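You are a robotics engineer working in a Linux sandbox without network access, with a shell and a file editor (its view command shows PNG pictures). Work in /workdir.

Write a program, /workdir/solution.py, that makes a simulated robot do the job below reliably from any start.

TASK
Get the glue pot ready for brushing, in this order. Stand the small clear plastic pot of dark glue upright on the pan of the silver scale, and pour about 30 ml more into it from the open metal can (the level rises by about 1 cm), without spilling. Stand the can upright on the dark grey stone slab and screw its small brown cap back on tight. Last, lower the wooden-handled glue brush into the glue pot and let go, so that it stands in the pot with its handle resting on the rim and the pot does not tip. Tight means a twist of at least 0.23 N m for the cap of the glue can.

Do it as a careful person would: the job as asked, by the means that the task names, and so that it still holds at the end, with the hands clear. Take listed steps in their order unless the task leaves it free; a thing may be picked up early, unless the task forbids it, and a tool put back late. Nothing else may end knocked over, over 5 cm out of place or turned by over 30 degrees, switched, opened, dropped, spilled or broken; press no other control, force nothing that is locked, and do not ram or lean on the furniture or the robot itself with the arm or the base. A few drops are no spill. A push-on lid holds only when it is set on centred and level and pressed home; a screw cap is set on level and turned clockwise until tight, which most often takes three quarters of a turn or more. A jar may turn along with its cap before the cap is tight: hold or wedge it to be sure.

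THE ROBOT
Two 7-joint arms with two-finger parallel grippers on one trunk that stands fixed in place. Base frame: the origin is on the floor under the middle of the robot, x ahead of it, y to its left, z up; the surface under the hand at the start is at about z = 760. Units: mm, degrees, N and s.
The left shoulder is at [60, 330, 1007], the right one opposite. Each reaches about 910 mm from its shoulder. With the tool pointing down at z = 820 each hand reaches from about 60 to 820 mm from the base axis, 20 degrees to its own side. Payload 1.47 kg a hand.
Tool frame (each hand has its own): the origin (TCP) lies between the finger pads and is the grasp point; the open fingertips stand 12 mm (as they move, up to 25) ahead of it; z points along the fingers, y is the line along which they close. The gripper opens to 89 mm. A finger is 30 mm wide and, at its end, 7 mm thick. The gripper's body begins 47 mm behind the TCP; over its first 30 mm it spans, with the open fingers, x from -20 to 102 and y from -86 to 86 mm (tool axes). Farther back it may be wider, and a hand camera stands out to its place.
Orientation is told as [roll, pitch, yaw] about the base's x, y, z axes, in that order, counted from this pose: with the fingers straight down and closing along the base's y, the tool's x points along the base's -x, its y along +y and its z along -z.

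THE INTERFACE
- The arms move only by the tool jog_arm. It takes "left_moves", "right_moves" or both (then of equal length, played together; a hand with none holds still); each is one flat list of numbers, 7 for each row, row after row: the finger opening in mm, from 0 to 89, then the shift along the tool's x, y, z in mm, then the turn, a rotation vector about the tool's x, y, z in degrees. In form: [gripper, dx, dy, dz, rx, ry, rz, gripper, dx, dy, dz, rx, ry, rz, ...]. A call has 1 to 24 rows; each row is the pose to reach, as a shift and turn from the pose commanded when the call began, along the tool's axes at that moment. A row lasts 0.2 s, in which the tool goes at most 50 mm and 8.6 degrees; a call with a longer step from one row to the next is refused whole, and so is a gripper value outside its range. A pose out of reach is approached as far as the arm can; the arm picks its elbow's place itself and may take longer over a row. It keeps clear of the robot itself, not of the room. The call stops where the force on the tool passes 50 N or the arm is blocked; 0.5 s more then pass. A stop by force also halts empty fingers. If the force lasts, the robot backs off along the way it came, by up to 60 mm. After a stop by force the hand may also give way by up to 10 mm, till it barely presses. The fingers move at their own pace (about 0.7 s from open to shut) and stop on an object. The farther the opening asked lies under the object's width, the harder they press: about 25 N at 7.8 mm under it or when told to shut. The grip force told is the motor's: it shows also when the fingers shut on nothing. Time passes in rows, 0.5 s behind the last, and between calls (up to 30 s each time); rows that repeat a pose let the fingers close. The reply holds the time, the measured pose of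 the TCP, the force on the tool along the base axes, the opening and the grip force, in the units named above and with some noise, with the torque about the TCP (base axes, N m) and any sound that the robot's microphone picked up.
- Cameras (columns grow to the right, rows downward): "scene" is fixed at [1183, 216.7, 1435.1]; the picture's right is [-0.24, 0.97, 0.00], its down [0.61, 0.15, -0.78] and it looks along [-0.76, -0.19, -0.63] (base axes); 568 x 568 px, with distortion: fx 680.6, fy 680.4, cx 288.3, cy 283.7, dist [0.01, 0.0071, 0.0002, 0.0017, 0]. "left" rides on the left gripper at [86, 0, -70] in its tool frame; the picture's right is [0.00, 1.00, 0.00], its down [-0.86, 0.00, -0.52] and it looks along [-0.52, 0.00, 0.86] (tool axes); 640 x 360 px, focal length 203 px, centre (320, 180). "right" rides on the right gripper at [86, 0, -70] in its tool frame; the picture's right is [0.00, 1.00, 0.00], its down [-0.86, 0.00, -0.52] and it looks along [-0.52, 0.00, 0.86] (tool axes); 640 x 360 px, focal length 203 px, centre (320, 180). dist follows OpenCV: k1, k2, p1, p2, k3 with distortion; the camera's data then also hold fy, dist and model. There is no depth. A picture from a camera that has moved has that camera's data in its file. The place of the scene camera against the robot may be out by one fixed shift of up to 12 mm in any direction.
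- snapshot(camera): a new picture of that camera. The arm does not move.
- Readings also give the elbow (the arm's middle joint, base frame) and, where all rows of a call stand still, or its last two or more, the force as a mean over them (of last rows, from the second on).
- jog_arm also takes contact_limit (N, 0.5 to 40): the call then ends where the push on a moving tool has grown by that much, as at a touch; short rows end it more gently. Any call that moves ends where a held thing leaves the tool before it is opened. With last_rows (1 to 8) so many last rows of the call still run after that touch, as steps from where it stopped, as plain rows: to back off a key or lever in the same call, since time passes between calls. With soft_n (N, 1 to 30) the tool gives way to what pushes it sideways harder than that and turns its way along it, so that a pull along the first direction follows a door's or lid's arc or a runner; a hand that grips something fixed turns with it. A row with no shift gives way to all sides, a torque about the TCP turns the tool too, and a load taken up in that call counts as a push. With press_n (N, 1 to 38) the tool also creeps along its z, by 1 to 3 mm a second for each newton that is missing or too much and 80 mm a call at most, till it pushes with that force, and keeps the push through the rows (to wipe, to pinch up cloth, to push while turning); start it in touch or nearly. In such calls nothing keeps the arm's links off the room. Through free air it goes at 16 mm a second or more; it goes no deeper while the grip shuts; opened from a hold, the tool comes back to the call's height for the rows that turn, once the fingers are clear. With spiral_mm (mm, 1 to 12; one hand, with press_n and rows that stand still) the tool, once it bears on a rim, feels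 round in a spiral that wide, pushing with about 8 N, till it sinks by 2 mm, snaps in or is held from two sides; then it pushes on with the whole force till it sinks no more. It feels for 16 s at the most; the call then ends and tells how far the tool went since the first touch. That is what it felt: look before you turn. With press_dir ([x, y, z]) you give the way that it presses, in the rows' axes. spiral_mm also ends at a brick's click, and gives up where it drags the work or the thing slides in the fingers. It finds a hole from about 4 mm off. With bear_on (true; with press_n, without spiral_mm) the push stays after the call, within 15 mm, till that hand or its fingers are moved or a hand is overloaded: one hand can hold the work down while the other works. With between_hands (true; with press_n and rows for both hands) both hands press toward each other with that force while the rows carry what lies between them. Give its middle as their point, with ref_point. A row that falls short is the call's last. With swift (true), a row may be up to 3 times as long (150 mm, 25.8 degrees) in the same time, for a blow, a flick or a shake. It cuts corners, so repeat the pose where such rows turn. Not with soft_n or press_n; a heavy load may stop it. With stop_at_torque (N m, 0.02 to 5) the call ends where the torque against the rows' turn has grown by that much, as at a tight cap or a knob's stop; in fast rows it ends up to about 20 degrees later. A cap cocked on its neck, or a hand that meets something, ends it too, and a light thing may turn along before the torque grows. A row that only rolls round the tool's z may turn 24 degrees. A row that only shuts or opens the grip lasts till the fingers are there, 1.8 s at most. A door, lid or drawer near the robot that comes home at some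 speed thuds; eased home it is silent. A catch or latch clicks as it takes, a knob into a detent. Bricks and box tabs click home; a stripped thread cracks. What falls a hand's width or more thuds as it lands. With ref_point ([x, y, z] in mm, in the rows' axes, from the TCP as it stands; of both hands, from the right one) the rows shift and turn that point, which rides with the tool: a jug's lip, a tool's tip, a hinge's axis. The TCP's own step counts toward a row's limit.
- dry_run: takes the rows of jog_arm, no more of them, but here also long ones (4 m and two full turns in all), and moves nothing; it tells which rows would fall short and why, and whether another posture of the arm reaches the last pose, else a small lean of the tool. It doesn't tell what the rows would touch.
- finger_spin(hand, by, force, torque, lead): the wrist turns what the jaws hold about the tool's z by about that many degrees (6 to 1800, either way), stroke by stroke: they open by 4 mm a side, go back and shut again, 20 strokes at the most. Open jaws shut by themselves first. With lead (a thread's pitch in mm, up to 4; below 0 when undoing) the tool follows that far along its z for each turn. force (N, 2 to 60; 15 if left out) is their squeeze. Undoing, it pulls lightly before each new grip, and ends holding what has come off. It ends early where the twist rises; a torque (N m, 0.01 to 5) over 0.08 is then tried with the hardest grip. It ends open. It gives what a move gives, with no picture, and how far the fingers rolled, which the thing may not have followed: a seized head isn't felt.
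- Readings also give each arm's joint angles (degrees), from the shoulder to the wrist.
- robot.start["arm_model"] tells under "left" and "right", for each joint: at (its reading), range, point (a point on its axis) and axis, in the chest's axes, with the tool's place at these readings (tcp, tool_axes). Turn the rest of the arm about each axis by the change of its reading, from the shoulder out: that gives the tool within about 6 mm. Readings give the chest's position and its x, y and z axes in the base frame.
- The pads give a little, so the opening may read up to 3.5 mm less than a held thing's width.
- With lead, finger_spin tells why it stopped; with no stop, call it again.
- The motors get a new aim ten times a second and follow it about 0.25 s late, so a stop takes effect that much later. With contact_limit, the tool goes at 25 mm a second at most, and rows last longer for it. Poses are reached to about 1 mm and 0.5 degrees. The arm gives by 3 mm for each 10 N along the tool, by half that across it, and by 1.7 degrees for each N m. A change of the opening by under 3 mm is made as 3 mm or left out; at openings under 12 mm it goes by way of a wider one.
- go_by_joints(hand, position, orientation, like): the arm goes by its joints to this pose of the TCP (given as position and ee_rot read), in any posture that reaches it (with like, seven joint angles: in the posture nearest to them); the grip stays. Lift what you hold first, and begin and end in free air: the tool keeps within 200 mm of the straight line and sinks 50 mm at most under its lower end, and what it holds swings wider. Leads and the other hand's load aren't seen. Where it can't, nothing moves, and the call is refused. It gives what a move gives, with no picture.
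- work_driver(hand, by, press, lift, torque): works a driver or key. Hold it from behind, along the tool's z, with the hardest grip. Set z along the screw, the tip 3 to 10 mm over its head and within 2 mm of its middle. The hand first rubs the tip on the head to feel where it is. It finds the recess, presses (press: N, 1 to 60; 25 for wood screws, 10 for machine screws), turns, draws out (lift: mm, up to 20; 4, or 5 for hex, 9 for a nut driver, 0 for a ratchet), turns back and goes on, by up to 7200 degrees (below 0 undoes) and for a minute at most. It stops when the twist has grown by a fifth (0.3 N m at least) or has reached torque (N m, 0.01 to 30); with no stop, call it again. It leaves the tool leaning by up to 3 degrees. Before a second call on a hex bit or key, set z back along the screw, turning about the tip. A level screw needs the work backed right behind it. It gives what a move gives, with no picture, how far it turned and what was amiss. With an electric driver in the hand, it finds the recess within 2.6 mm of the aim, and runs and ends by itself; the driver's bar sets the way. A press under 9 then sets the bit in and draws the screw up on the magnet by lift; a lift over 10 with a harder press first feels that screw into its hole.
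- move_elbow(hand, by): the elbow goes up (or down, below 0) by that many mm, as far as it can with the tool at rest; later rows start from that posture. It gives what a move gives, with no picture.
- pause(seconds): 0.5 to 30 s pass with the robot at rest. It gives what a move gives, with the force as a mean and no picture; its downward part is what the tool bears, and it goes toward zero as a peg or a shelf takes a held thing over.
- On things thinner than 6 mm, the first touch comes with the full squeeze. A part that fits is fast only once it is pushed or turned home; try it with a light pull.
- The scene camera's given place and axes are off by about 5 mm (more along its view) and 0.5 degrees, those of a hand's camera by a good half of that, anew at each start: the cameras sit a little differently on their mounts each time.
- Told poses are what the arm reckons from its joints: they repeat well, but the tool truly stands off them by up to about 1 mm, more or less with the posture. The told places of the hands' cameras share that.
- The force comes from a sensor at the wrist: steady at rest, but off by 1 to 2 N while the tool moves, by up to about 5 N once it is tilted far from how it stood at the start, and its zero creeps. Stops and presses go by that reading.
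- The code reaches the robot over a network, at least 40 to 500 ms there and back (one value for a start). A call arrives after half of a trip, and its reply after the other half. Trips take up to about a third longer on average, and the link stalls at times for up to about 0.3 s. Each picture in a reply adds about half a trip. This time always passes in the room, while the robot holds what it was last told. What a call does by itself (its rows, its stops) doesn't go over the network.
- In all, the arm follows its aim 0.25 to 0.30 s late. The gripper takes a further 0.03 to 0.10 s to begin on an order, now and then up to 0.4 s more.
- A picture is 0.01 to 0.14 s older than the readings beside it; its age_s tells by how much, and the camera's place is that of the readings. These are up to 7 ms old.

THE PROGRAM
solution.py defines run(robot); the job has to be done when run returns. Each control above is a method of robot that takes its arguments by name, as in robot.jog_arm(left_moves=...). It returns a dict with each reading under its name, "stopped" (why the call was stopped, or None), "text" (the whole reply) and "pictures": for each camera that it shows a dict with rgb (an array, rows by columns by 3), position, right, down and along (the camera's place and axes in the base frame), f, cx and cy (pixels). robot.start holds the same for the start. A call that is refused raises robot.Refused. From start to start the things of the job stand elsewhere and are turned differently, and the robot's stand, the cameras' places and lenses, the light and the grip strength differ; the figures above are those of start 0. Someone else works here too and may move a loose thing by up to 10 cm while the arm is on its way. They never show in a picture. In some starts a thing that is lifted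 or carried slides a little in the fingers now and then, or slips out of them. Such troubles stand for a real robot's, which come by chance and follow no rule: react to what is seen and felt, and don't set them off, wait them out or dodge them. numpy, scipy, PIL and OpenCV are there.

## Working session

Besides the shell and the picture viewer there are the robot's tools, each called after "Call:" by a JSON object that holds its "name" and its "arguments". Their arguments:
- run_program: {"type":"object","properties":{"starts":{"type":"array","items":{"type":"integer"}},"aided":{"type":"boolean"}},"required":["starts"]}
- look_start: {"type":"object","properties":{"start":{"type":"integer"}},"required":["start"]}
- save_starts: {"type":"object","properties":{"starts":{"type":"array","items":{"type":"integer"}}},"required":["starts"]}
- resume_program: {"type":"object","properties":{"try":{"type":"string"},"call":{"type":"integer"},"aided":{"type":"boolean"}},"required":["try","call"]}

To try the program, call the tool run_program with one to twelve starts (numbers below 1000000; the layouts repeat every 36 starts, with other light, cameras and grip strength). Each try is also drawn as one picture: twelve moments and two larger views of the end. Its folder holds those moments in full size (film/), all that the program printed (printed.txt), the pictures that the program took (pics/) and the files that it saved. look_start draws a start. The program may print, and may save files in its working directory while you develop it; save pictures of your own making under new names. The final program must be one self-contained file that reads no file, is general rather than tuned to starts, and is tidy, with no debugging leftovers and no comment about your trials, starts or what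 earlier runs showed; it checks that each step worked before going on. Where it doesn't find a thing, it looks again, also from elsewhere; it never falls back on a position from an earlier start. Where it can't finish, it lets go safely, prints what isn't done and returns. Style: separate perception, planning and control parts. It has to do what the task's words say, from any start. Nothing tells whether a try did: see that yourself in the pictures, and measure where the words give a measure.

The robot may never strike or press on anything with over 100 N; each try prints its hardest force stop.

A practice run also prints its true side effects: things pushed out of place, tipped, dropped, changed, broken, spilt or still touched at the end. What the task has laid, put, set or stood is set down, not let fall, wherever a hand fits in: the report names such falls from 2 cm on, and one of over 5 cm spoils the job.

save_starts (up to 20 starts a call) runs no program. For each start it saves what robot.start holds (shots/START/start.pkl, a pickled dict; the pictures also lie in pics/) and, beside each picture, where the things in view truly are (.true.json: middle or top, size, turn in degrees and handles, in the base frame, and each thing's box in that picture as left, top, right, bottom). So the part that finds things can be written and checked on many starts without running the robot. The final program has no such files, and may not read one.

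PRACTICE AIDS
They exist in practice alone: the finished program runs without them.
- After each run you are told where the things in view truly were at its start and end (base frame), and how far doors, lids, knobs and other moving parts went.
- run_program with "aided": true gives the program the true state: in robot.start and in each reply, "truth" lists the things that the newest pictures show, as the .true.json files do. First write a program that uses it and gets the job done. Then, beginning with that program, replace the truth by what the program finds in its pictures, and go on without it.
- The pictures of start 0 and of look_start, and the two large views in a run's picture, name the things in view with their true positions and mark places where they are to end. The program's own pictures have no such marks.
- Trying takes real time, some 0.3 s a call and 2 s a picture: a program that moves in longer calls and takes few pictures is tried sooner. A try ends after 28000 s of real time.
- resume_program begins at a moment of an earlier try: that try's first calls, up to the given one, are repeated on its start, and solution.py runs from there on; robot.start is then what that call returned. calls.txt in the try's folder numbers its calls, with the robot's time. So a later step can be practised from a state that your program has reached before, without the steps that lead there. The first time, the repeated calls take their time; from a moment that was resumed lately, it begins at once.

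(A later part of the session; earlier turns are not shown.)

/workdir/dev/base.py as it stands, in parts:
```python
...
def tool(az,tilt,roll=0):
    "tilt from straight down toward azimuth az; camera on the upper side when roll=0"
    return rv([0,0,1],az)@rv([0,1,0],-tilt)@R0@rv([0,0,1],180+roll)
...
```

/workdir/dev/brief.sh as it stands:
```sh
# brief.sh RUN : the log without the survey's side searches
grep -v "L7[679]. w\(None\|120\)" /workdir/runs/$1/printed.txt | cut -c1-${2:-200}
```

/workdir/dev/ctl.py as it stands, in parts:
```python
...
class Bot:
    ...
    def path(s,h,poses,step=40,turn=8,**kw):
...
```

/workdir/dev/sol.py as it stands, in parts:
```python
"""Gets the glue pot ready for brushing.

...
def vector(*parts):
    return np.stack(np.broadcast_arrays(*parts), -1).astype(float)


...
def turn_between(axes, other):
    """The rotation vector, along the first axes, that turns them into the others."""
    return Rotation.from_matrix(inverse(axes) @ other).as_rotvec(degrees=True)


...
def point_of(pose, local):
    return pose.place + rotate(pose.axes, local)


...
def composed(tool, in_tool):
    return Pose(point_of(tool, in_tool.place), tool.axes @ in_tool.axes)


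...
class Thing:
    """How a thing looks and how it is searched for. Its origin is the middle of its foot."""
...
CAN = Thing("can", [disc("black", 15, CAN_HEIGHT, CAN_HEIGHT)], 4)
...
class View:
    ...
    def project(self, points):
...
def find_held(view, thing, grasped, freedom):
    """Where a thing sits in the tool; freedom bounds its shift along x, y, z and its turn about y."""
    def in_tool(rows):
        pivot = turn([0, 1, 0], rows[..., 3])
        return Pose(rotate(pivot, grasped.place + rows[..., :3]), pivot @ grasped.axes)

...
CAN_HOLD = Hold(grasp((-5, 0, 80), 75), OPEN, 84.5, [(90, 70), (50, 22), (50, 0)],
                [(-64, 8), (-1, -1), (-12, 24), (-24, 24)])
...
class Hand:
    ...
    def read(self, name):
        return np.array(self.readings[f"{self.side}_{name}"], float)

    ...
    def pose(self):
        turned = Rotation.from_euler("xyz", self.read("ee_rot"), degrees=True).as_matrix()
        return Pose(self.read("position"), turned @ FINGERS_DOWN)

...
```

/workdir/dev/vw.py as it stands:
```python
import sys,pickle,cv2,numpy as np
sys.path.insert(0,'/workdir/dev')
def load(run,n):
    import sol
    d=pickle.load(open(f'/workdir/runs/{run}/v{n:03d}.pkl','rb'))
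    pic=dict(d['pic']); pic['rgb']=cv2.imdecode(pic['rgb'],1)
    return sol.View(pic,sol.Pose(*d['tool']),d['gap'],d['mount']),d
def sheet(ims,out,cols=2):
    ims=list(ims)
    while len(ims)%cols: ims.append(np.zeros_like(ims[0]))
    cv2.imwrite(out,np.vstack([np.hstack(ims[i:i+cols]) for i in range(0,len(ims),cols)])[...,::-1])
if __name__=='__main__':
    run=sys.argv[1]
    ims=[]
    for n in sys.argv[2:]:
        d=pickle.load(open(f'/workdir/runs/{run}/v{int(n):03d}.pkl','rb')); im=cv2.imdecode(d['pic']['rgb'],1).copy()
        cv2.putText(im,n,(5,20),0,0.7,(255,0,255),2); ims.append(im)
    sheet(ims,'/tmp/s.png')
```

```bash
cd /workdir; sh dev/brief.sh 016_start15 210 | grep "HELD can\|POUR\|DISPLAY"; cat > /tmp/a.py <<'E'
import sys; sys.path.insert(0,'/workdir/dev')
import vw,cv2,numpy as np,glob
print(sorted(glob.glob('/workdir/runs/016_start15/v*.pkl'))[-60:])
E
ls runs/016_start15 | tr '\n' ' '
```

```text
   v40 HELD can at [503.3   1.  871.3] err [ 0.3  1.  -0.7] true tilt 0 yaw 135.0 moved [-1.  -1.   1.6] pivot [-0.   0.5 -0. ] score 0.94
   v43 HELD can at [504.3  -1.4 982.8] err [ 3.3 -0.4 -1.2] true tilt 0 yaw 135.0 moved [-3.8 -1.   2.3] pivot [ 0.  -0.1  0. ] score 0.97
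   v47 HELD can at [627.6 309.9 982.9] err [ 0.6  0.9 -1.1] true tilt 0 yaw 168.0 moved [-1.8 -1.   1.7] pivot [-0.   0.1 -0. ] score 1.00
   v51 DISPLAY 106 real 120
   v56 HELD can at [631.6 297.  893.9] err [-1.4  1.   0.9] true tilt 60 yaw -177.0 moved [-0.8 -1.   5.7] pivot [-0.   0.8 -0. ] score 1.00
   v58 DISPLAY 106 real 141
   v60 DISPLAY 107 real 167
   POUR (np.float64(91.41603300312781), 4, 1) brink 91.17182622950928
   v61 HELD can at [650.5 307.7 891.7] err [16.5  9.7  0.7] true tilt 83 yaw -168.0 moved [-19.8  -1.   12.5] pivot [ 0.  -5.2  0. ] score 0.85
   v63 DISPLAY 117 real 203
   POUR (np.float64(94.67182622950928), 4, 10) brink 92.2297584933239
   v64 HELD can at [630.6 296.9 891.9] err [13.6 10.9  0.9] true tilt 87 yaw -160.0 moved [-18.   -1.   11.8] pivot [ 0.  -4.7  0. ] score 0.84
   v66 DISPLAY 130 real 231
   POUR (np.float64(95.7297584933239), 4, 13) brink 92.5550704362829
   v67 HELD can at [631.5 296.5 891.6] err [12.5  9.5  0.6] true tilt 88 yaw -160.0 moved [-16.6  -1.   11.1] pivot [ 0. -4.  0.] score 0.83
   v69 DISPLAY 136 real 256
   POUR (np.float64(94.67628255749503), 4, 6) brink 93.21104191578381
   v70 HELD can at [635.  299.3 891.3] err [16.  11.3  0.3] true tilt 87 yaw -161.0 moved [-19.2  -1.   12.3] pivot [ 0.  -5.1  0. ] score 0.85
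   v79 HELD can at [614.4 305.4 988.1] err [ 3.4  2.4 -1.9] true tilt 6 yaw 170.0 moved [-5.6 -1.   7. ] pivot [ 0.  -0.7  0. ] score 0.89
   v83 HELD can at [ 684.9 -100.6  983.6] err [ 1.9  0.4 -1.4] true tilt 1 yaw 137.0 moved [-3.6 -1.   6.5] pivot [-0.  0. -0.] score 0.95
calls.txt film film.png pics printed.txt solution.py v001.pkl v002.pkl v003.pkl v004.pkl v007.pkl v008.pkl v011.pkl v013.pkl v018.pkl v019.pkl v020.pkl v028.pkl v029.pkl v032.pkl v034.pkl v040.pkl v043.pkl v044.pkl v045.pkl v047.pkl v051.pkl v056.pkl v057.pkl v058.pkl v060.pkl v061.pkl v063.pkl v064.pkl v066.pkl v067.pkl v069.pkl v070.pkl v079.pkl v080.pkl v081.pkl v083.pkl v090.pkl v091.pkl v095.pkl v097.pkl v109.pkl v110.pkl v113.pkl v114.pkl v115.pkl v116.pkl v119.pkl v120.pkl v121.pkl v122.pkl v125.pkl v126.pkl v127.pkl v128.pkl v131.pkl v132.pkl v133.pkl v134.pkl v137.pkl v138.pkl v139.pkl v140.pkl v143.pkl v144.pkl v145.pkl v146.pkl v149.pkl v150.pkl v151.pkl v152.pkl v155.pkl v156.pkl v157.pkl v158.pkl v161.pkl v162.pkl v163.pkl v164.pkl v167.pkl v168.pkl v169.pkl v170.pkl v173.pkl v174.pkl v175.pkl v176.pkl v179.pkl v180.pkl 
```

```bash
cd /workdir; cat > /tmp/a.py <<'E'
import sys; sys.path.insert(0,'/workdir/dev')
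import vw,cv2,numpy as np,sol
from sol import *
ims=[]
for run,n in [('016_start15',56),('016_start15',61),('016_start15',64),('016_start1',86),('016_start15',79),('016_start15',47)]:
    v,d=vw.load(run,n)
    s=find_held(v,CAN,CAN_HOLD.in_tool,CAN_HOLD.freedom)
    im=np.ascontiguousarray(v.picture['rgb']).copy()
    im=cv2.resize(im,None,fx=2,fy=2,interpolation=cv2.INTER_CUBIC)
    p=composed(v.tool,s.pose)
    for r,z in ((15,166),(43,122),(43,0)):
        pts=point_of(p,vector(r*np.cos(np.arange(0,6.28,.2)),r*np.sin(np.arange(0,6.28,.2)),z))
        for q in v.project(pts): cv2.circle(im,tuple(np.int32(q*2+.5)),1,(0,255,0),-1)
    cv2.putText(im,f'{run} {n}',(300,20),0,0.7,(255,0,255),2)
    ims.append(im[:,280:1000])
vw.sheet(ims,'/tmp/s.png',3)
E
python /tmp/a.py
```

```text
(no output)
```

View /tmp/s.png

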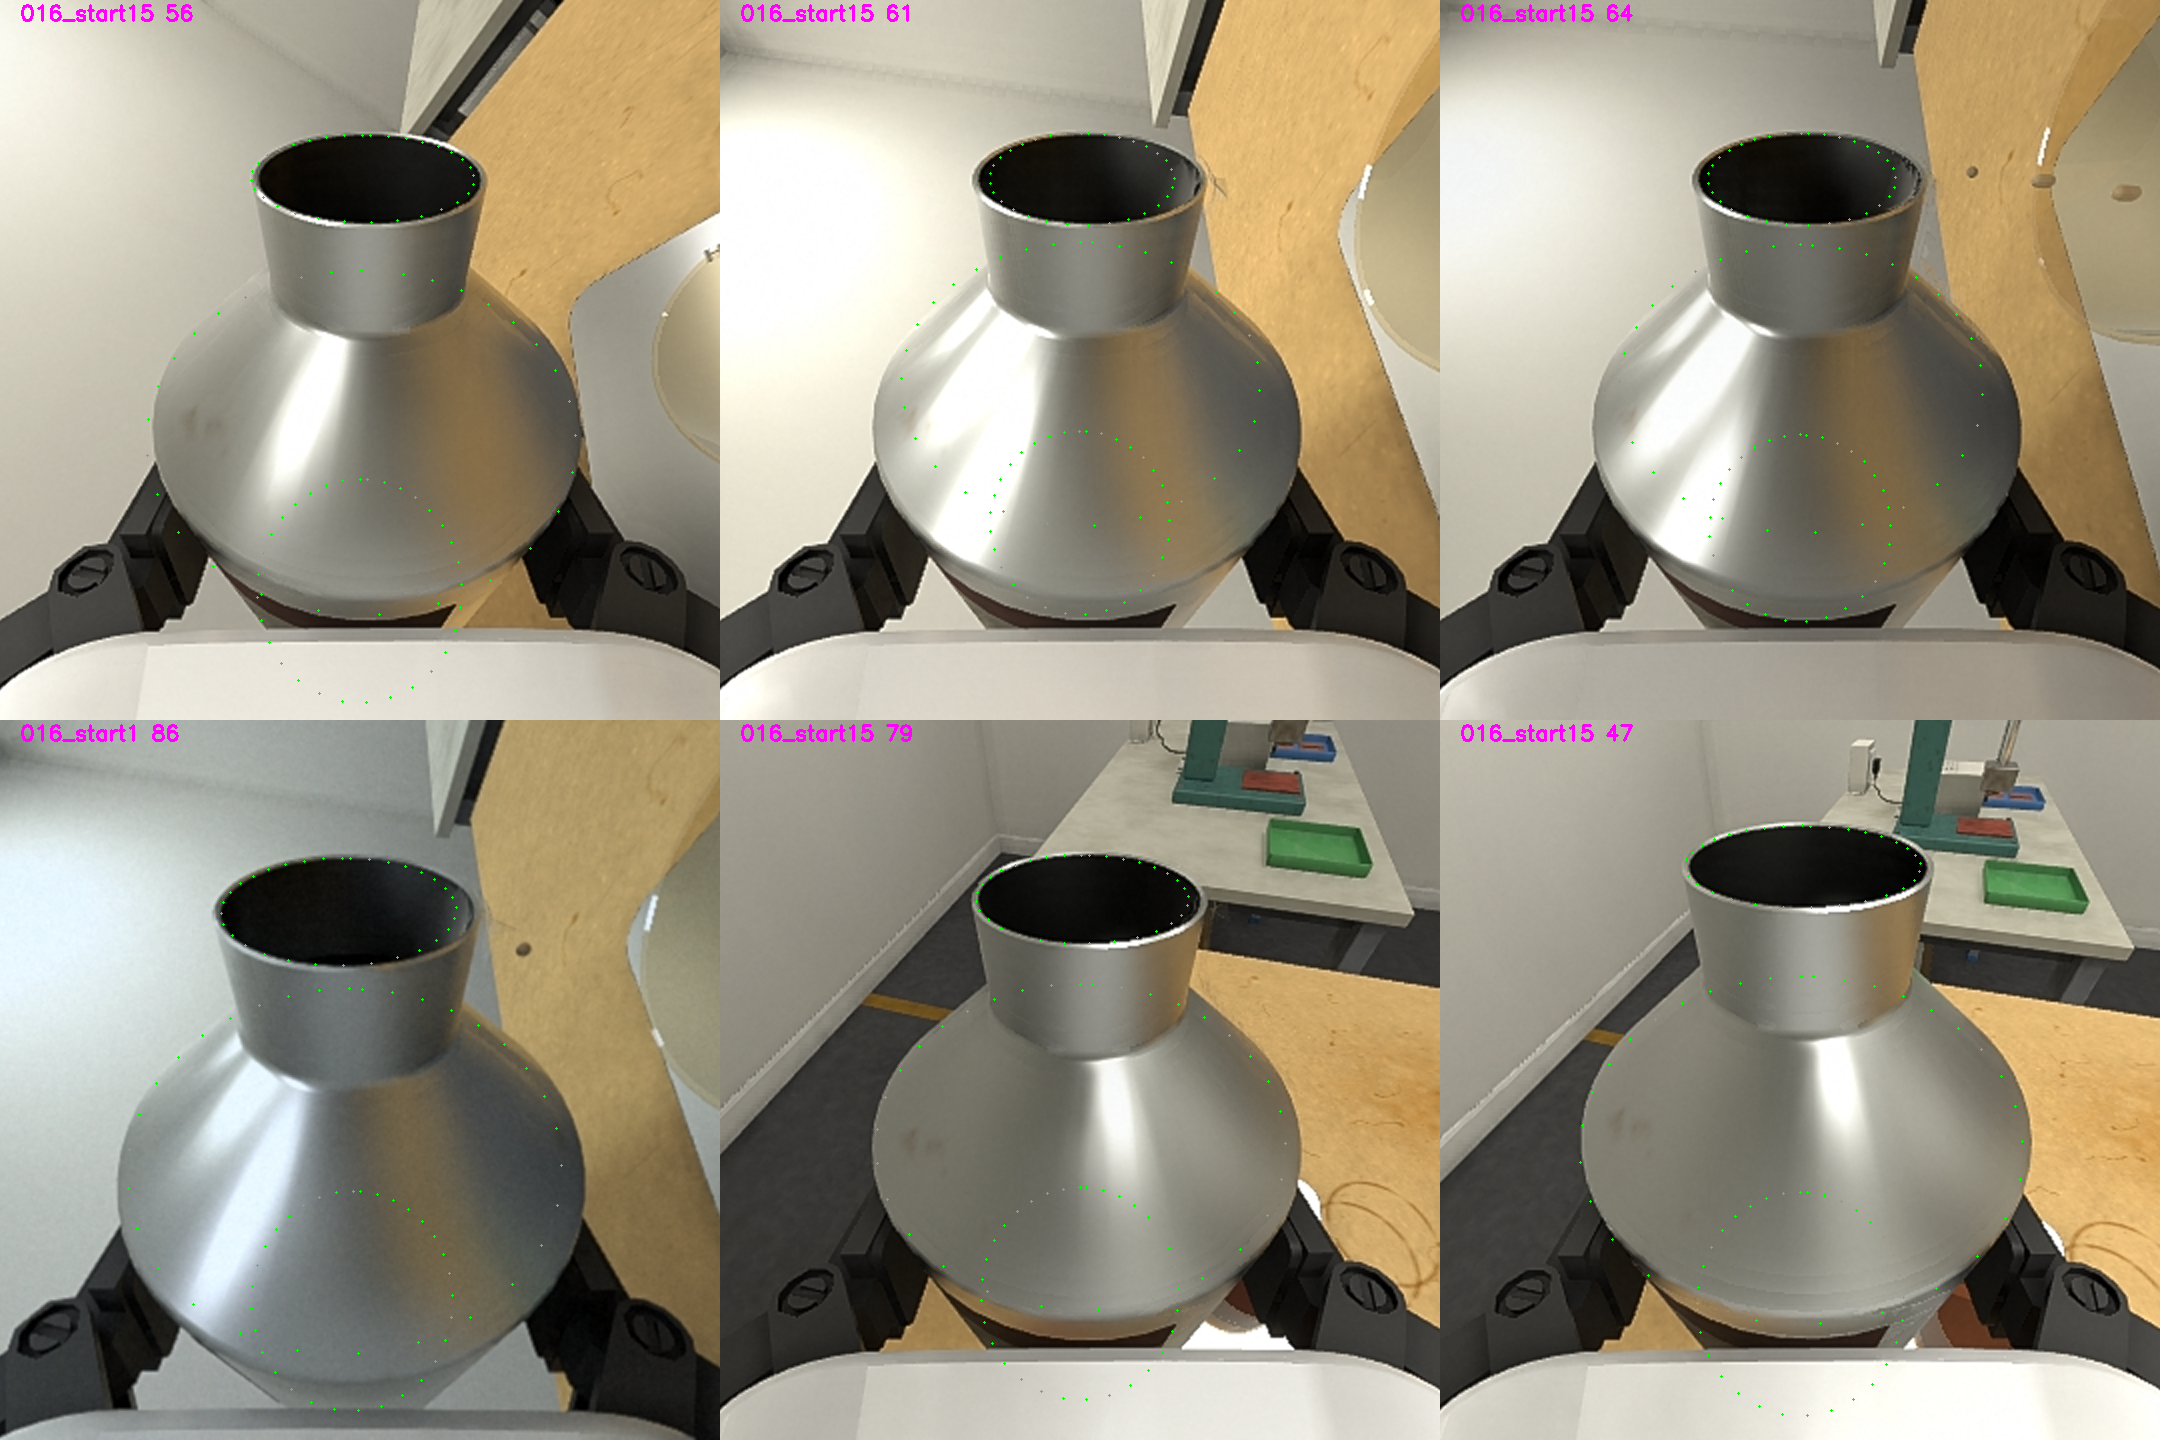

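```bash
cd /workdir; cat > /tmp/a.py <<'E'
import sys; sys.path.insert(0,'/workdir/dev')
import vw,cv2,numpy as np,sol
from sol import *
ims=[]
for run,n in [('016_start1',206),('016_start1',208),('016_start1',209)]:
    v,d=vw.load(run,n)
    t=d['truth']; c=np.array(t['glue pot']['centre'])
    q=np.int32(v.project(c+[0,0,30])); print(q)
    def crop(im):
        im=cv2.copyMakeBorder(im,100,100,100,100,0)
        return cv2.resize(im[q[1]+30:q[1]+170,q[0]+30:q[0]+170],None,fx=4,fy=4,interpolation=cv2.INTER_CUBIC)
    ims.append(crop(v.picture['rgb']))
    ims.append(crop(np.uint8(np.nan_to_num(v.cues['wood'])*255)[...,None].repeat(3,2)))
    ims.append(crop(np.uint8(np.nan_to_num(1-v.cues['grey'])*255)[...,None].repeat(3,2)))
vw.sheet(ims,'/tmp/s.png',3)
E
python /tmp/a.py
```

```text
[236 206]
[303 170]
[451 261]
```

View /tmp/s.png

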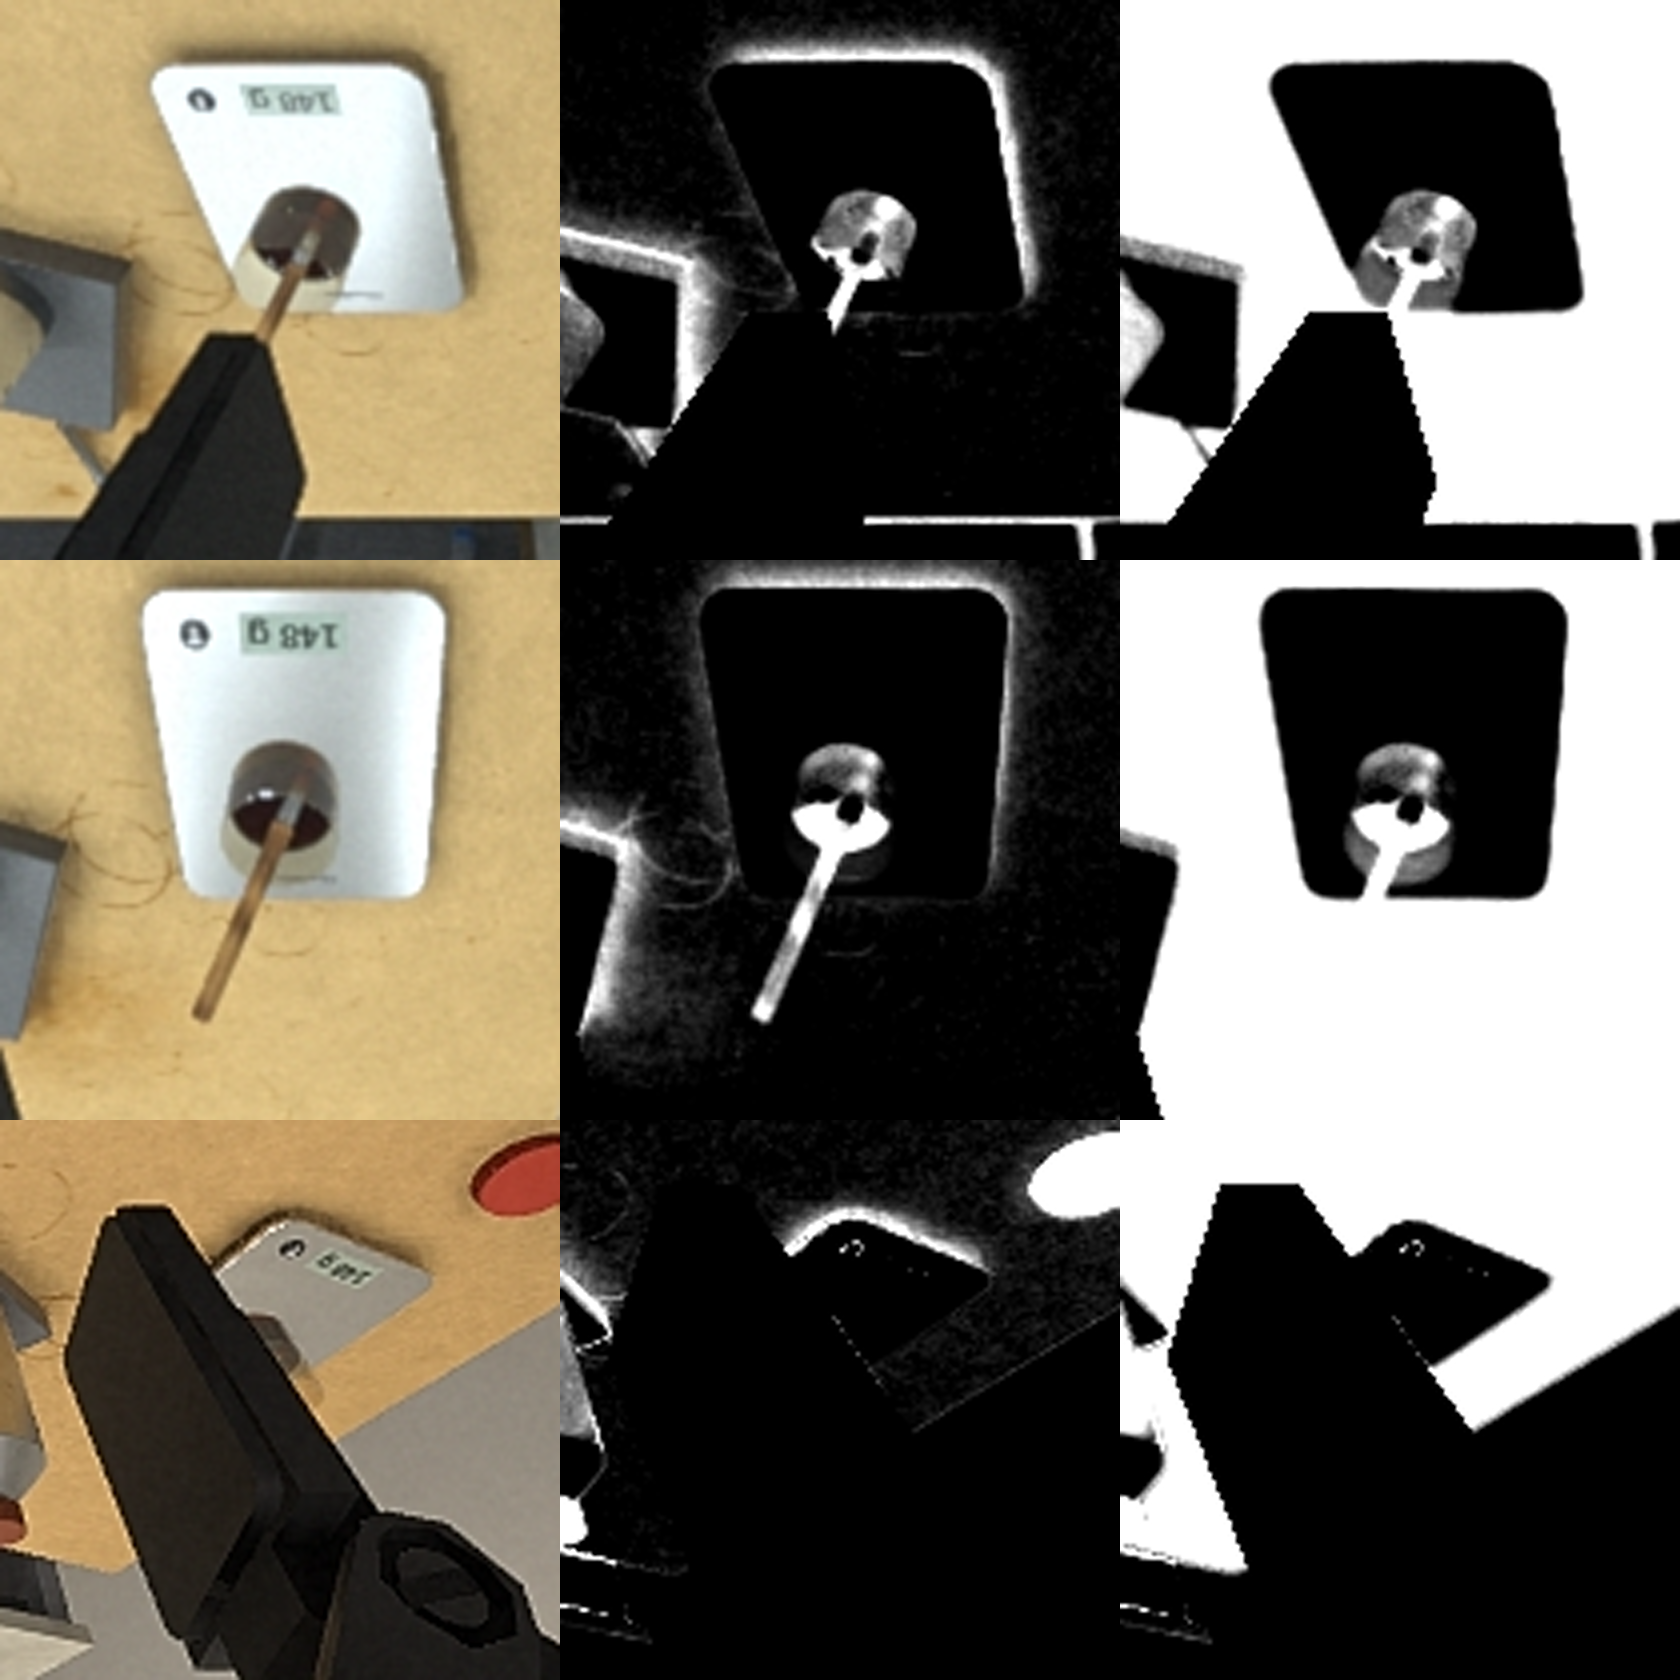

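```bash
cd /workdir; sh dev/brief.sh 015_start0 190 | sed -n '/stand_brush/,$p' | head -60; grep -l "left the tool" runs/*/printed.txt; for r in runs/*; do echo $r $(wc -l < $r/calls.txt); done
```

```text
STEP stand_brush real 1023
   route enter room 49 q[-84 -48  36 118  33  98 130]
  260 t459 go_ l [ 379.5  421.1 1139.8] q[-84 -48  36 118  33  98 130] F[ 0.4 -0.3  0.2] Tz 0.01,0.0 gap 88.8/0.0   
   route leave room 45 q[ 51  14 -40  89   9  80  10]
  261 t465 go_ r [ 573.6 -179.5 1050.4] q[ 48  14 -37  89   8  80  10] F[ 0.6 -0.3  0.4] Tz 0.0,0.0 gap 88.8/0.0   
  262 t466 jog r [ 573.7 -179.4 1050.5] q[ 48  14 -37  89   8  80  10] F[ 0.7 -0.2  0.3] Tz 0.0,-0.01 gap 39.6/0.1   
  263 t468 jog r [ 574.5 -179.6  916.2] q[ 47  18 -34 106  12  59   8] F[ 0.7 -0.2  0.7] Tz 0.0,0.0 gap 39.6/0.0   
   v264 n1 L760 w48 brush at [ 540.3 -180.   765.5] err [-4.7 -0.   0.5] true tilt 90 yaw 90.0 az 2 score 0.46
  265 t470 jog r [ 569.1 -179.6  841.7] q[ 47  24 -33 112  17  50   2] F[ 0.7 -0.6  0.1] Tz 0.01,0.0 gap 39.6/0.0   
   v266 n1 L760 w48 brush at [ 539.1 -180.4  765.5] err [-5.9 -0.4  0.5] true tilt 90 yaw 90.0 az 1 score 0.45
  267 t472 jog r [ 567.8 -179.8  811.2] q[ 46  27 -32 113  20  45   2] F[ 0.4 -0.1  0.5] Tz 0.01,0.0 gap 39.6/0.0   
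  268 t474 jog r [ 567.7 -180.1  785.9] q[ 44  30 -30 114  22  42   0] F[ 0.3 -0.1  0.5] Tz 0.0,-0.01 gap 39.6/0.0 {'contact_limit': 5}  
  269 t475 jog r [ 567.6 -180.1  786. ] q[ 44  30 -30 114  22  42   0] F[ 0.3 -0.2  0.5] Tz 0.0,-0.01 gap 11.8/25.2   
  270 t477 jog r [ 568.2 -179.4  811.6] q[ 45  27 -31 113  19  45   2] F[ 0.4 -0.4  0.1] Tz 0.01,0.0 gap 11.8/24.3   
  271 t480 jog r [ 573.4 -179.5 1049.5] q[ 50  14 -38  90   9  80  10] F[0.2 0.1 0.1] Tz 0.0,0.0 gap 11.8/24.9   
  272 t484 jog r [ 560.   219.  1096.8] q[ 67  23 -22  98  -2   1  12] F[0.7 0.7 1.3] Tz 0.0,-0.01 gap 11.8/25.1   
   v273 HELD brush at [ 567.3  225.5 1076.7] err [2.3 1.5 8.7] true tilt 150 yaw 131.0 moved [-21.3  -0.    0. ] pivot [-0.  13.7  0. ] score 0.06
Setback: the brush doesn't show in the fingers.
  274 t489 jog r [ 573.5 -179.  1049.5] q[ 50  14 -38  89   9  80  10] F[0.4 0.1 0.3] Tz 0.0,0.0 gap 11.8/25.0   
  275 t493 jog r [ 568.1 -180.9  810.9] q[ 46  27 -32 113  20  45   2] F[ 0.8 -0.2  0.4] Tz 0.01,-0.01 gap 11.8/25.0   
  276 t495 jog r [ 568.2 -180.   786.6] q[ 45  30 -30 113  22  43   0] F[ 1.  -0.3  1.1] Tz 0.01,-0.01 gap 11.8/25.3 {'contact_limit': 4} stopped in row 9 (right hand): the force on the tool
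  277 t496 jog r [ 567.9 -179.9  786.6] q[ 45  30 -30 113  22  43   0] F[ 0.4 -0.4  0.5] Tz 0.01,-0.01 gap 40.0/0.1   
  278 t498 jog r [ 566.8 -180.   856.3] q[ 47  22 -33 112  15  51   4] F[ 0.5 -0.1  0.1] Tz 0.01,0.0 gap 40.0/0.1   
  279 t500 jog r [ 567.  -179.4 1049.4] q[ 47  12 -34  91   7  80  10] F[ 1.  -0.2  0.8] Tz 0.0,-0.01 gap 40.0/0.0   
  280 t502 jog r [ 567.2 -179.5 1049.6] q[ 47  12 -34  91   7  80  10] F[ 0.6 -0.3  0.4] Tz 0.0,-0.01 gap 88.8/0.0   
   route enter room 49 q[-92 -56  52  97  51 109 150]
  283 t504 go_ l [ 480.6  249.6 1159.9] q[-90 -54  53  98  49 107 151] F[ 0.1 -0.2 -0.2] Tz -0.02,-0.01 gap 88.8/0.1   
   route enter room 47 q[  92   53 -139  114   38  107  107]
  284 t508 go_ r [ 389.5 -369.7 1140.7] q[  89   54 -139  113   40  108  106] F[ 0.6 -0.2  0. ] Tz 0.0,0.0 gap 88.8/0.0   
   v286 n4 L790 w40 capped can at [708.   21.1 873. ] err [-2.   2.1  0. ] true tilt 0 yaw -103.0 az 0 score 0.84
STEP stand_brush real 1121
   route enter room 49 q[-82 -47  36 118  32  97 131]
  287 t516 go_ l [ 379.7  420.2 1139.8] q[-79 -46  35 118  31  96 133] F[ 0.4 -0.5  0.3] Tz 0.0,0.0 gap 88.8/0.1   
   route leave room 47 q[ 54  14 -44  90  10  80   7]
  288 t520 go_ r [ 571.5 -177.6 1050.3] q[ 56  15 -46  90  11  80   6] F[ 0.4 -0.4  0.5] Tz 0.0,-0.01 gap 88.8/0.1   
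  289 t521 jog r [ 571.7 -177.9 1050.3] q[ 56  15 -46  90  11  80   7] F[ 0.6 -0.4  0.3] Tz -0.01,-0.01 gap 39.6/0.1   
  290 t523 jog r [ 571.8 -178.7  915.8] q[ 54  19 -42 107  15  60   4] F[ 0.5 -0.7  0.2] Tz 0.0,0.0 gap 39.6/0.1   
   v291 n1 L760 w48 brush at [ 539.  -180.5  765.5] err [-5.  -0.5  0.5] true tilt 90 yaw 91.0 az 2 score 0.43
  292 t525 jog r [ 568.6 -180.5  841.6] q[ 53  26 -40 112  22  50  -1] F[ 0.5 -0.1  0.6] Tz 0.0,0.0 gap 39.6/0.1   
   v293 n1 L760 w48 brush at [ 538.7 -179.6  765.5] err [-5.3  0.4  0.5] true tilt 90 yaw 91.0 az 3 score 0.49
  294 t527 jog r [ 567.4 -179.   810.9] q[ 51  29 -38 113  24  47  -3] F[0.4 0.2 0.3] Tz 0.0,-0.01 gap 39.6/0.2   
  295 t528 jog r [ 567.5 -178.9  786.4] q[ 50  32 -36 113  26  44  -5] F[ 0.7 -0.3  0.3] Tz 0.0,-0.01 gap 39.6/0.0 {'contact_limit': 5}  
  296 t530 jog r [ 567.3 -179.   786.1] q[ 50  32 -36 113  26  44  -5] F[ 0.4 -0.3  0.5] Tz 0.0,-0.01 gap 11.8/24.7   
  297 t532 jog r [ 566.8 -179.2  811. ] q[ 51  29 -37 113  24  46  -3] F[ 0.3 -0.1  0.1] Tz 0.0,-0.01 gap 11.8/24.5   
  298 t534 jog r [ 569.9 -179.2  954.8] q[ 56  17 -44 103  13  65   5] F[ 0.7 -0.1  0. ] Tz 0.0,-0.01 gap 0.0/20.4  stopped in row 7 (right hand): the held thing left the tool; the commanded
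Setback: the brush has left the fingers.
  299 t535 jog r [ 570.1 -179.2  955.1] q[ 56  17 -44 103  13  65   5] F[ 0.6 -0.2  0.2] Tz 0.0,-0.01 gap 24.8/0.0   
  300 t536 jog r [ 569.9 -179.1 1025.1] q[ 55  14 -44  94  10  76   7] F[ 0.5 -0.2  0.3] Tz 0.0,-0.01 gap 24.8/0.0   
  301 t537 jog r [ 569.7 -179.3 1049.9] q[ 54  14 -44  90  10  80   7] F[ 0.5 -0.3  0.3] Tz 0.0,0.0 gap 24.8/0.1   
  302 t539 jog r [ 569.6 -179.1 1050.3] q[ 54  14 -44  90  10  80   7] F[ 0.5 -0.2  0.3] Tz 0.01,0.0 gap 88.8/0.1   
   route enter room 49 q[-92 -56  52  97  51 109 150]
  305 t543 go_ l [ 479.6  250.7 1159.9] q[-90 -54  53  98  49 107 151] F[ 0.4 -0.5  0.2] Tz 0.0,-0.01 gap 88.8/0.0   
   route enter room 47 q[  69   69 -141  111   51  123   92]
  306 t546 go_ r [ 389.1 -369.8 1140.4] q[  70   69 -141  111   50  123   93] F[ 0.6 -0.3  0.7] Tz 0.0,0.0 gap 88.8/0.0   
   v308 n4 L790 w40 capped can at [707.9  20.8 873. ] err [-2.1  1.8  0. ] true tilt 0 yaw -103.0 az 0 score 0.84
STEP stand_brush real 1178
   route enter room 49 q[-82 -48  36 118  32  97 131]
  309 t555 go_ l [ 379.5  421.2 1139.3] q[-84 -48  36 118  34  98 130] F[ 0.  -0.3 -0.2] Tz -0.01,0.0 gap 88.8/0.0   
   route leave room 47 q[ 60  19 -53  87  15  81   3]
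  310 t559 go_ r [ 579.4 -175.8 1050.2] q[ 58  18 -50  87  14  81   3] F[ 0.6 -0.3  0. ] Tz -0.01,-0.01 gap 88.8/0.0   
runs/015_start0/printed.txt
runs/016_start15/printed.txt
runs/003_start0 20
runs/004_start0 66
runs/005_start0 82
runs/006_start0 121
runs/007_start0 109
runs/007_start1 115
runs/008_start0 181
runs/009_start0 152
runs/010_start0 52
runs/011_start0 101
runs/012_start0 122
runs/013_start14 44
runs/014_start14 48
runs/015_start0 365
runs/016_start1 209
runs/016_start15 180
```

```bash
cd /workdir; cat dev/mock.py; cat dev/mockall.sh
```

```text
"""Kinematic stand-in for the simulator: checks planning and clearances on all layouts."""
import sys,pickle,json,glob,time; sys.path.insert(0,'/workdir/dev')
import numpy as np; np.set_printoptions(precision=0,suppress=True,linewidth=220)
import sol; from sol import *
def truth(s):
    T={}
    for f in sorted(glob.glob(f'/workdir/shots/{s}/pics/*.true.json')):
        t=json.load(open(f)); t=t if isinstance(t,list) else t['things']
        for x in t: T[x['name']+('_top' if 'top' in x else '')]=x
    c=lambda k: np.array(T[k].get('centre') or T[k]['top'],float)[:2]
    P=lambda xy,yaw=0: standing([*xy,yaw],TABLE)
    return {POT:P(c('glue pot')),CAN:P(c('refill can of glue')),CAP:P(c('cap of the glue can')),SLAB:P(c('granite slab_top'),T['granite slab_top']['yaw']),
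            SCALE:P(c('glue scale pan_top')-[18,0]),BRUSH:P(c('glue brush')-[54,0])}
class Mock:
    class Refused(Exception): pass
    def __init__(s,n):
        s.start=pickle.load(open(f'/workdir/shots/{n}/start.pkl','rb')); s.W=truth(n); s.log={}; s.tag='start'; s.t=0; s.strokes=0
        s.H={h:Hand(None,h,dict(s.start),[]) for h in('left','right')}
        s.q={h:np.array(s.start[h+'_joint angles']) for h in s.H}; s.gap={h:89. for h in s.H}; s.width={h:0 for h in s.H}
        s.cmd={h:s.pose(h) for h in s.H}
    def pose(s,h): t=s.H[h].arm.forward(s.q[h][None])[0]; return Pose(t.place[0],t.axes[0])
    def check(s,h):
        (a,ra),(b,rb)=(s.H[k].arm.balls(s.q[k][None],s.gap[k]) for k in('left','right'))
        d=(np.linalg.norm(a[0][:,None]-b[0],axis=-1)-ra[:,None]-rb).min()
        c,r=(a,ra) if h=='left' else (b,rb); arm=s.H[h].arm
        tab=(c[0,:,2]-r-TABLE)[r>=20].min(); mg=np.minimum(s.q[h]-arm.low,arm.high-s.q[h]).min()
        e=s.log.setdefault(s.tag,[999,999,999]); e[:]=np.minimum(e,[d,tab,mg])
    def reply(s,stopped=None):
        o={'stopped':stopped}
        for h in s.H:
            p=s.pose(h); o|={h+'_position':p.place,h+'_ee_rot':Rotation.from_matrix(p.axes@FINGERS_DOWN).as_euler('xyz',degrees=True),h+'_finger_gap':s.gap[h],h+'_joint angles':s.q[h],h+'_mean force':[0,0,-4.25*(s.gap[h]<86)],h+'_ft_torque':[0,0,(0.3 if h=='right' else -0.3)*(s.strokes==6)]}
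        return o
    def pause(s,seconds): s.t+=seconds; return s.reply()
    def go_by_joints(s,hand,position,orientation,like):
        g=Pose(np.array(position),Rotation.from_euler('xyz',orientation,degrees=True).as_matrix()@FINGERS_DOWN); q0=s.q[hand]
        q1=s.H[hand].arm.solve(g,np.array([like]),10)[0][0]
        for f in np.linspace(0,1,20): s.q[hand]=q0+f*(q1-q0); s.check(hand)
        s.cmd[hand]=g; s.t+=1+np.abs(q1-q0).max()/30; return s.reply()
    def jog_arm(s,left_moves=None,right_moves=None,**opt):
        h='left' if left_moves else 'right'; rows=np.reshape(left_moves or right_moves,(-1,7)); c=s.cmd[h]
        st=np.diff(np.vstack([np.zeros(7),rows]),axis=0); assert len(rows)<=24 and np.linalg.norm(st[:,1:4],axis=1).max()<=50
        for r in rows:
            s.cmd[h]=composed(c,Pose(r[1:4],Rotation.from_rotvec(r[4:],degrees=True).as_matrix()))
            s.gap[h]=max(r[0],s.width[h]); s.q[h]=s.H[h].arm.solve(s.cmd[h],s.q[h][None],6)[0][0]; s.check(h)
        s.strokes+='stop_at_torque' in opt; s.t+=0.2*len(rows)+0.8
        return s.reply()
M=None
Hand.look=lambda s:None; Hand.calibrate_camera=lambda s:None; Hand.check_load=lambda s,*a:None; Job.confirm=lambda s,t:None
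Job.refind=lambda s,thing,hand,known,tol:known
def _lower(s,pose,force,depth=10): s.play([carrying(pose,s.in_tool)],step=4); return 0.
Hand.lower_onto=_lower
_shut=Hand.shut_on
def shut(s,thing,hold): M.width[s.side]=hold.width; _shut(s,thing,hold)
Hand.shut_on=shut
_grip=Hand.grip
def grip(s,o):
    if o>0 and M.strokes in(0,6): M.width[s.side]=0
    _grip(s,o)
Hand.grip=grip
def sight(s,thing,search):
    s.vantages,v=itertools.tee(s.vantages); next(v); return s.bench[CAN] if thing is CAPPED_CAN else s.bench[POT]
Job.sight=sight
def find(s,thing): s.sight(thing,None) if s.bench.get(POT) else None; s.bench.setdefault(thing,M.W[thing])
Job.find=find
_G=[106]
def weigh(s): _G[0]+=6; return _G[0]
Job.weigh_pot=weigh
def dose(s,tipped,dosing):
    s.left.note_pose()
    for t in (80,95,108,100): s.left.play([carrying(tipped(t),s.left.in_tool)],step=15,spin=2.7)
    s.poured=DOSE
Job.dose=dose
_ns=Job.next_step
def ns(s):
    r=_ns(s); M.tag=r.__name__ if r else 'end'; return r
Job.next_step=ns
_br=sol.best_route; rooms=[]
def br(*a,**k): r=_br(*a,**k); rooms.append((sys._getframe(1).f_code.co_name[5:],r.room)); return r
sol.best_route=br
_pc=sol.plan_can
def pc(*a): r=_pc(*a); rooms.append(('az',r[1].azimuth)); return r
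sol.plan_can=pc
if __name__=='__main__':
  warnings.simplefilter('ignore')
  for n in eval(sys.argv[1]):
    M=Mock(n); rooms.clear(); t0=time.time(); run(M)
    print(n,f't{M.t:.0f}',' '.join(f'{k[-5:]}{np.array(v)}' for k,v in M.log.items() if k not in('start','end')),'|',' '.join(f'{k} {r:.0f}' for k,r in rooms if k!='rest' or r<30),f'{time.time()-t0:.0f}s',flush=True)
cd /workdir; OMP_NUM_THREADS=1 python dev/mock.py "range(0,36,2)" > /tmp/m0.txt 2>&1 &
OMP_NUM_THREADS=1 python dev/mock.py "range(1,36,2)" > /tmp/m1.txt 2>&1; wait; cat /tmp/m0.txt /tmp/m1.txt | grep -v "^Done"
```

```bash
cd /workdir; cat > /tmp/a.py <<'E'
import sys,re; sys.path.insert(0,'/workdir/dev')
import vw,cv2,numpy as np,sol
from sol import *
np.set_printoptions(precision=1,suppress=True,linewidth=200)
m=CAN.parts[0]
def sub(lim):
    k=m.normals[:,1]>lim
    return Thing("can",[m._replace(points=m.points[k],normals=m.normals[k])],4)
for run in ['015_start0','016_start1','016_start15']:
  for n in re.findall(r'v(\d+) HELD can',open(f'/workdir/runs/{run}/printed.txt').read()):
    v,d=vw.load(run,int(n)); t=d['truth']['refill can of glue']; o=f"{run} {n:>3} tilt {t['tilt']:3}"
    for th in (CAN,sub(-0.6),sub(-0.3)):
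        s=find_held(v,th,CAN_HOLD.in_tool,CAN_HOLD.freedom); p=composed(v.tool,s.pose)
        e=point_of(p,[0,0,83])-t['centre']; e=e@v.tool.axes
        o+=f" | {e} piv {turn_between(CAN_HOLD.in_tool.axes,s.pose.axes)[1]:.1f} {s.score:.2f}"
    print(o)
print(t)
E
python /tmp/a.py
```

```text
015_start0  41 tilt   0 | [-0.1 -0.7  5.2] piv -1.6 0.95 | [ 0.1 -0.7  7.4] piv -2.1 0.92 | [-0.  -0.7  7.4] piv -1.9 0.91
015_start0  44 tilt   3 | [-0.5 -0.4  6.1] piv -0.7 0.92 | [-0.6 -0.4  6.5] piv -0.8 0.91 | [-0.6 -0.4  6.3] piv -0.6 0.90
015_start0  48 tilt   2 | [-0.7 -0.2  4.7] piv -0.2 0.99 | [-0.7 -0.2  5.5] piv -0.3 1.00 | [-0.8 -0.2  4.3] piv 0.0 1.00
015_start0  83 tilt   0 | [-0.3  0.3  5.4] piv -1.2 0.95 | [-0.3  0.3  6.7] piv -1.3 0.93 | [-0.4  0.3  6.8] piv -1.0 0.92
015_start0  86 tilt   1 | [-0.3 -0.6  4.3] piv -1.1 0.98 | [-0.2 -0.6  6.6] piv -1.4 0.96 | [-0.3 -0.6  6.3] piv -1.3 0.96
015_start0  90 tilt   1 | [-0.6 -0.7  4.5] piv -0.8 0.96 | [-0.3 -0.7  7.4] piv -1.6 0.94 | [-0.4 -0.7  7.6] piv -1.5 0.94
015_start0  97 tilt  60 | [ 0.1 -0.9  2.9] piv -0.6 0.88 | [ 0.1 -0.9  2.8] piv -0.5 0.96 | [ 0.4 -0.9  7.1] piv -1.5 0.98
015_start0 100 tilt  70 | [-0.2 -0.6  4.9] piv -0.8 0.77 | [-0.  -0.6  6.9] piv -1.2 0.94 | [ 0.2 -0.6  9.4] piv -1.6 0.98
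015_start0 150 tilt   0 | [-0.9 -0.1  3.2] piv -0.6 0.94 | [-0.8 -0.1  4.6] piv -0.8 0.91 | [-0.9 -0.1  4. ] piv -0.7 0.90
015_start0 153 tilt   0 | [-0.4 -0.7  2.8] piv -0.6 0.98 | [-0.4 -0.7  5.2] piv -1.0 0.96 | [-0.4 -0.7  5.3] piv -0.7 0.98
015_start0 154 tilt   0 | [-0.4 -0.7  2.7] piv -0.6 0.98 | [-0.3 -0.7  5.4] piv -1.1 0.96 | [-0.4 -0.7  5.4] piv -0.7 0.98
015_start0 158 tilt   1 | [-0.1 -0.9  4.7] piv -0.9 0.98 | [-0.2 -0.9  5.3] piv -0.9 0.97 | [-0.2 -0.9  5.3] piv -0.9 0.96
016_start1  65 tilt   0 | [-1.2 -1.   4.1] piv -0.4 0.97 | [-1.  -1.   8.4] piv -1.3 0.95 | [-1.1 -1.   8.1] piv -1.0 0.95
016_start1  68 tilt   0 | [-1.6 -0.5  6.2] piv -1.4 0.94 | [-1.6 -0.5  6.1] piv -1.3 0.94 | [-1.5 -0.5  9.7] piv -1.9 0.90
016_start1  72 tilt   1 | [-0.6  0.7  6.6] piv -2.0 0.92 | [-0.7  0.7  7.7] piv -2.1 1.00 | [-0.7  0.7  8.5] piv -2.3 1.00
016_start1  81 tilt  60 | [-0.7 -0.8  3.7] piv -0.8 1.00 | [-0.8 -0.8  3.9] piv -0.8 1.00 | [-0.9 -0.8  3.9] piv -0.6 1.00
016_start1  86 tilt  83 | [-0.5 -0.6  6.1] piv -1.7 0.90 | [-0.6 -0.6  3.8] piv -0.9 0.99 | [-0.6 -0.6  5. ] piv -1.2 0.99
016_start1  89 tilt  86 | [-0.8 -1.   3.8] piv -0.1 0.89 | [-0.8 -1.   3.6] piv 0.1 0.99 | [-0.8 -1.   3.5] piv 0.1 1.00
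016_start1  92 tilt  87 | [-0.5 -0.9  7. ] piv -0.9 0.88 | [-0.6 -0.9  4.4] piv -0.0 0.99 | [-0.7 -0.9  4.5] piv -0.1 1.00
016_start1  95 tilt  85 | [-0.7 -0.7  5.2] piv -0.4 0.90 | [-0.7 -0.7  4. ] piv -0.0 0.99 | [-0.8 -0.7  3.7] piv 0.1 1.00
016_start1 104 tilt   1 | [-1.5 -0.2  3.1] piv 0.6 0.93 | [-1.5 -0.2  4.3] piv 0.2 0.96 | [-1.6 -0.2  4.2] piv 0.4 0.96
016_start1 108 tilt   0 | [-0.6 -0.5  6.4] piv -0.7 0.98 | [-0.7 -0.5  5.4] piv 0.1 1.00 | [-0.9 -0.5  4.3] piv 0.8 1.00
016_start15  40 tilt   0 | [-0.7 -1.   0.2] piv 0.5 0.94 | [-0.4 -1.   8.8] piv -1.4 0.90 | [-0.5 -1.   7.3] piv -1.0 0.89
016_start15  43 tilt   0 | [-0.3 -0.5  3.5] piv -0.1 0.97 | [-0.2 -0.5  6.8] piv -0.8 0.99 | [-0.1 -0.5  7.9] piv -1.1 0.98
016_start15  47 tilt   0 | [-0.8 -0.7  1.1] piv 0.1 1.00 | [-0.8 -0.7  2.3] piv -0.1 1.00 | [-0.7 -0.7  5.1] piv -0.7 1.00
016_start15  56 tilt  60 | [-1.  -1.5 -0.8] piv 0.8 1.00 | [-0.4 -1.5 12.4] piv -3.1 0.99 | [-0.4 -1.5 13.6] piv -3.4 0.99
016_start15  61 tilt  83 | [ 0.  -1.2 19.1] piv -5.2 0.85 | [-0.2 -1.2 16.8] piv -4.3 0.97 | [-0.5 -1.2 12. ] piv -2.9 0.99
016_start15  64 tilt  87 | [-0.6 -1.3 17.4] piv -4.7 0.84 | [-0.7 -1.3 16.7] piv -4.5 0.97 | [-0.7 -1.3 16.5] piv -4.3 0.99
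016_start15  67 tilt  88 | [-0.3 -0.8 15.7] piv -4.0 0.83 | [-0.3 -0.8 13.6] piv -3.6 0.97 | [-0.6 -0.8 13.9] piv -3.0 0.99
016_start15  70 tilt  87 | [ 0.1 -0.7 19.6] piv -5.1 0.85 | [-0.2 -0.7 13.9] piv -3.6 0.97 | [-0.6 -0.7 14.5] piv -2.7 0.99
016_start15  79 tilt   6 | [-0.4 -1.4  4.3] piv -0.7 0.89 | [-0.5 -1.4  4.1] piv -0.4 0.92 | [-0.6 -1.4  3.3] piv -0.0 0.92
016_start15  83 tilt   1 | [-0.9 -0.9  2. ] piv 0.0 0.95 | [-0.3 -0.9 15.1] piv -3.7 0.98 | [-0.6 -0.9 13.7] piv -3.1 0.98
{'name': 'refill can of glue', 'centre': [683.0, -101.0, 985.0], 'size': [86.0, 86.0, 166.0], 'yaw': 137.0, 'tilt': 1, 'foot_top_z': [901.0, 1070.0]}
```

```bash
cd /workdir; cat > /tmp/a.py <<'E'
import sys,re; sys.path.insert(0,'/workdir/dev')
import vw,cv2,numpy as np,sol
from sol import *
ims=[]
for run,n in [('016_start15',56),('016_start15',61),('016_start15',70),('016_start1',86),('015_start0',100),('015_start0',97)]:
    v,d=vw.load(run,n)
    im=v.picture['rgb'][50:130,255:395]
    ims.append(cv2.resize(im,None,fx=5,fy=5,interpolation=cv2.INTER_NEAREST))
    r=np.argmin(v.picture['rgb'][60:120,270:276,1].sum(1))+60
    print(n,v.picture['rgb'][r,258:275,1],v.picture['rgb'][r,355:392,1])
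vw.sheet(ims,'/tmp/s.png',2)
E
python /tmp/a.py
```

```text
56 [191 191 190 189 190 188 189 192 160 161 100  83  16   6   8   9  10] [ 22  22  21  22  20  18  19  20  19  19  20  20  19  19  21  21  20  21
  20  19  18  19  18  15  25 105 107 123 140 175 173 174 175 171 177 176
 175]
61 [233 232 230 230 230 229 231 242 148 128 132  58   3   6   6   4   7] [ 43  43  44  45  44  46  47  47  49  52  55  59  63  67  69  76  82  89
  92  87  83  94  91  58  83 119 119 131 173 174 184 159 165 190 195 194
 191]
70 [208 206 205 204 203 203 206 218 127 124 119  32   0   5   6   8   7] [ 34  35  35  37  38  37  38  39  38  43  45  46  48  53  64  69  66  65
  65  67  68  67  75  66  84  81 110 114 117 131 135 159 155 158 161 162
 161]
86 [201 200 195 164 130 112 100  80  54  35  16   9   9  12  11  11  12] [ 41  38  36  34  32  44  67  95 120 136 139 138 132 130 131 129 131 131
 126 126 126 125 124 125 136 160 162 161 162 166 165 160 161 161 161 163
 160]
100 [192 189 192 200 214 204 187  98  46  36   5  11   0   4   8  11  13] [ 21  18  17  17  22  51  74 110 125 117 113 110 116 119  98  92  69  72
  73  77  78  80  82  85  88  90  93  92 100 140 169 176 174 173 172 174
 177]
97 [236 227 220 220 227 210 188  97  45  35   3   8   0   2   5   6   7] [ 23  18  18  19  26  55  77  98 131 124 120 117 119 125 107  95  71  73
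  77  80  81  83  85  89  91  93  97  95  98 197 185 184 184 180 183 183
 182]
```

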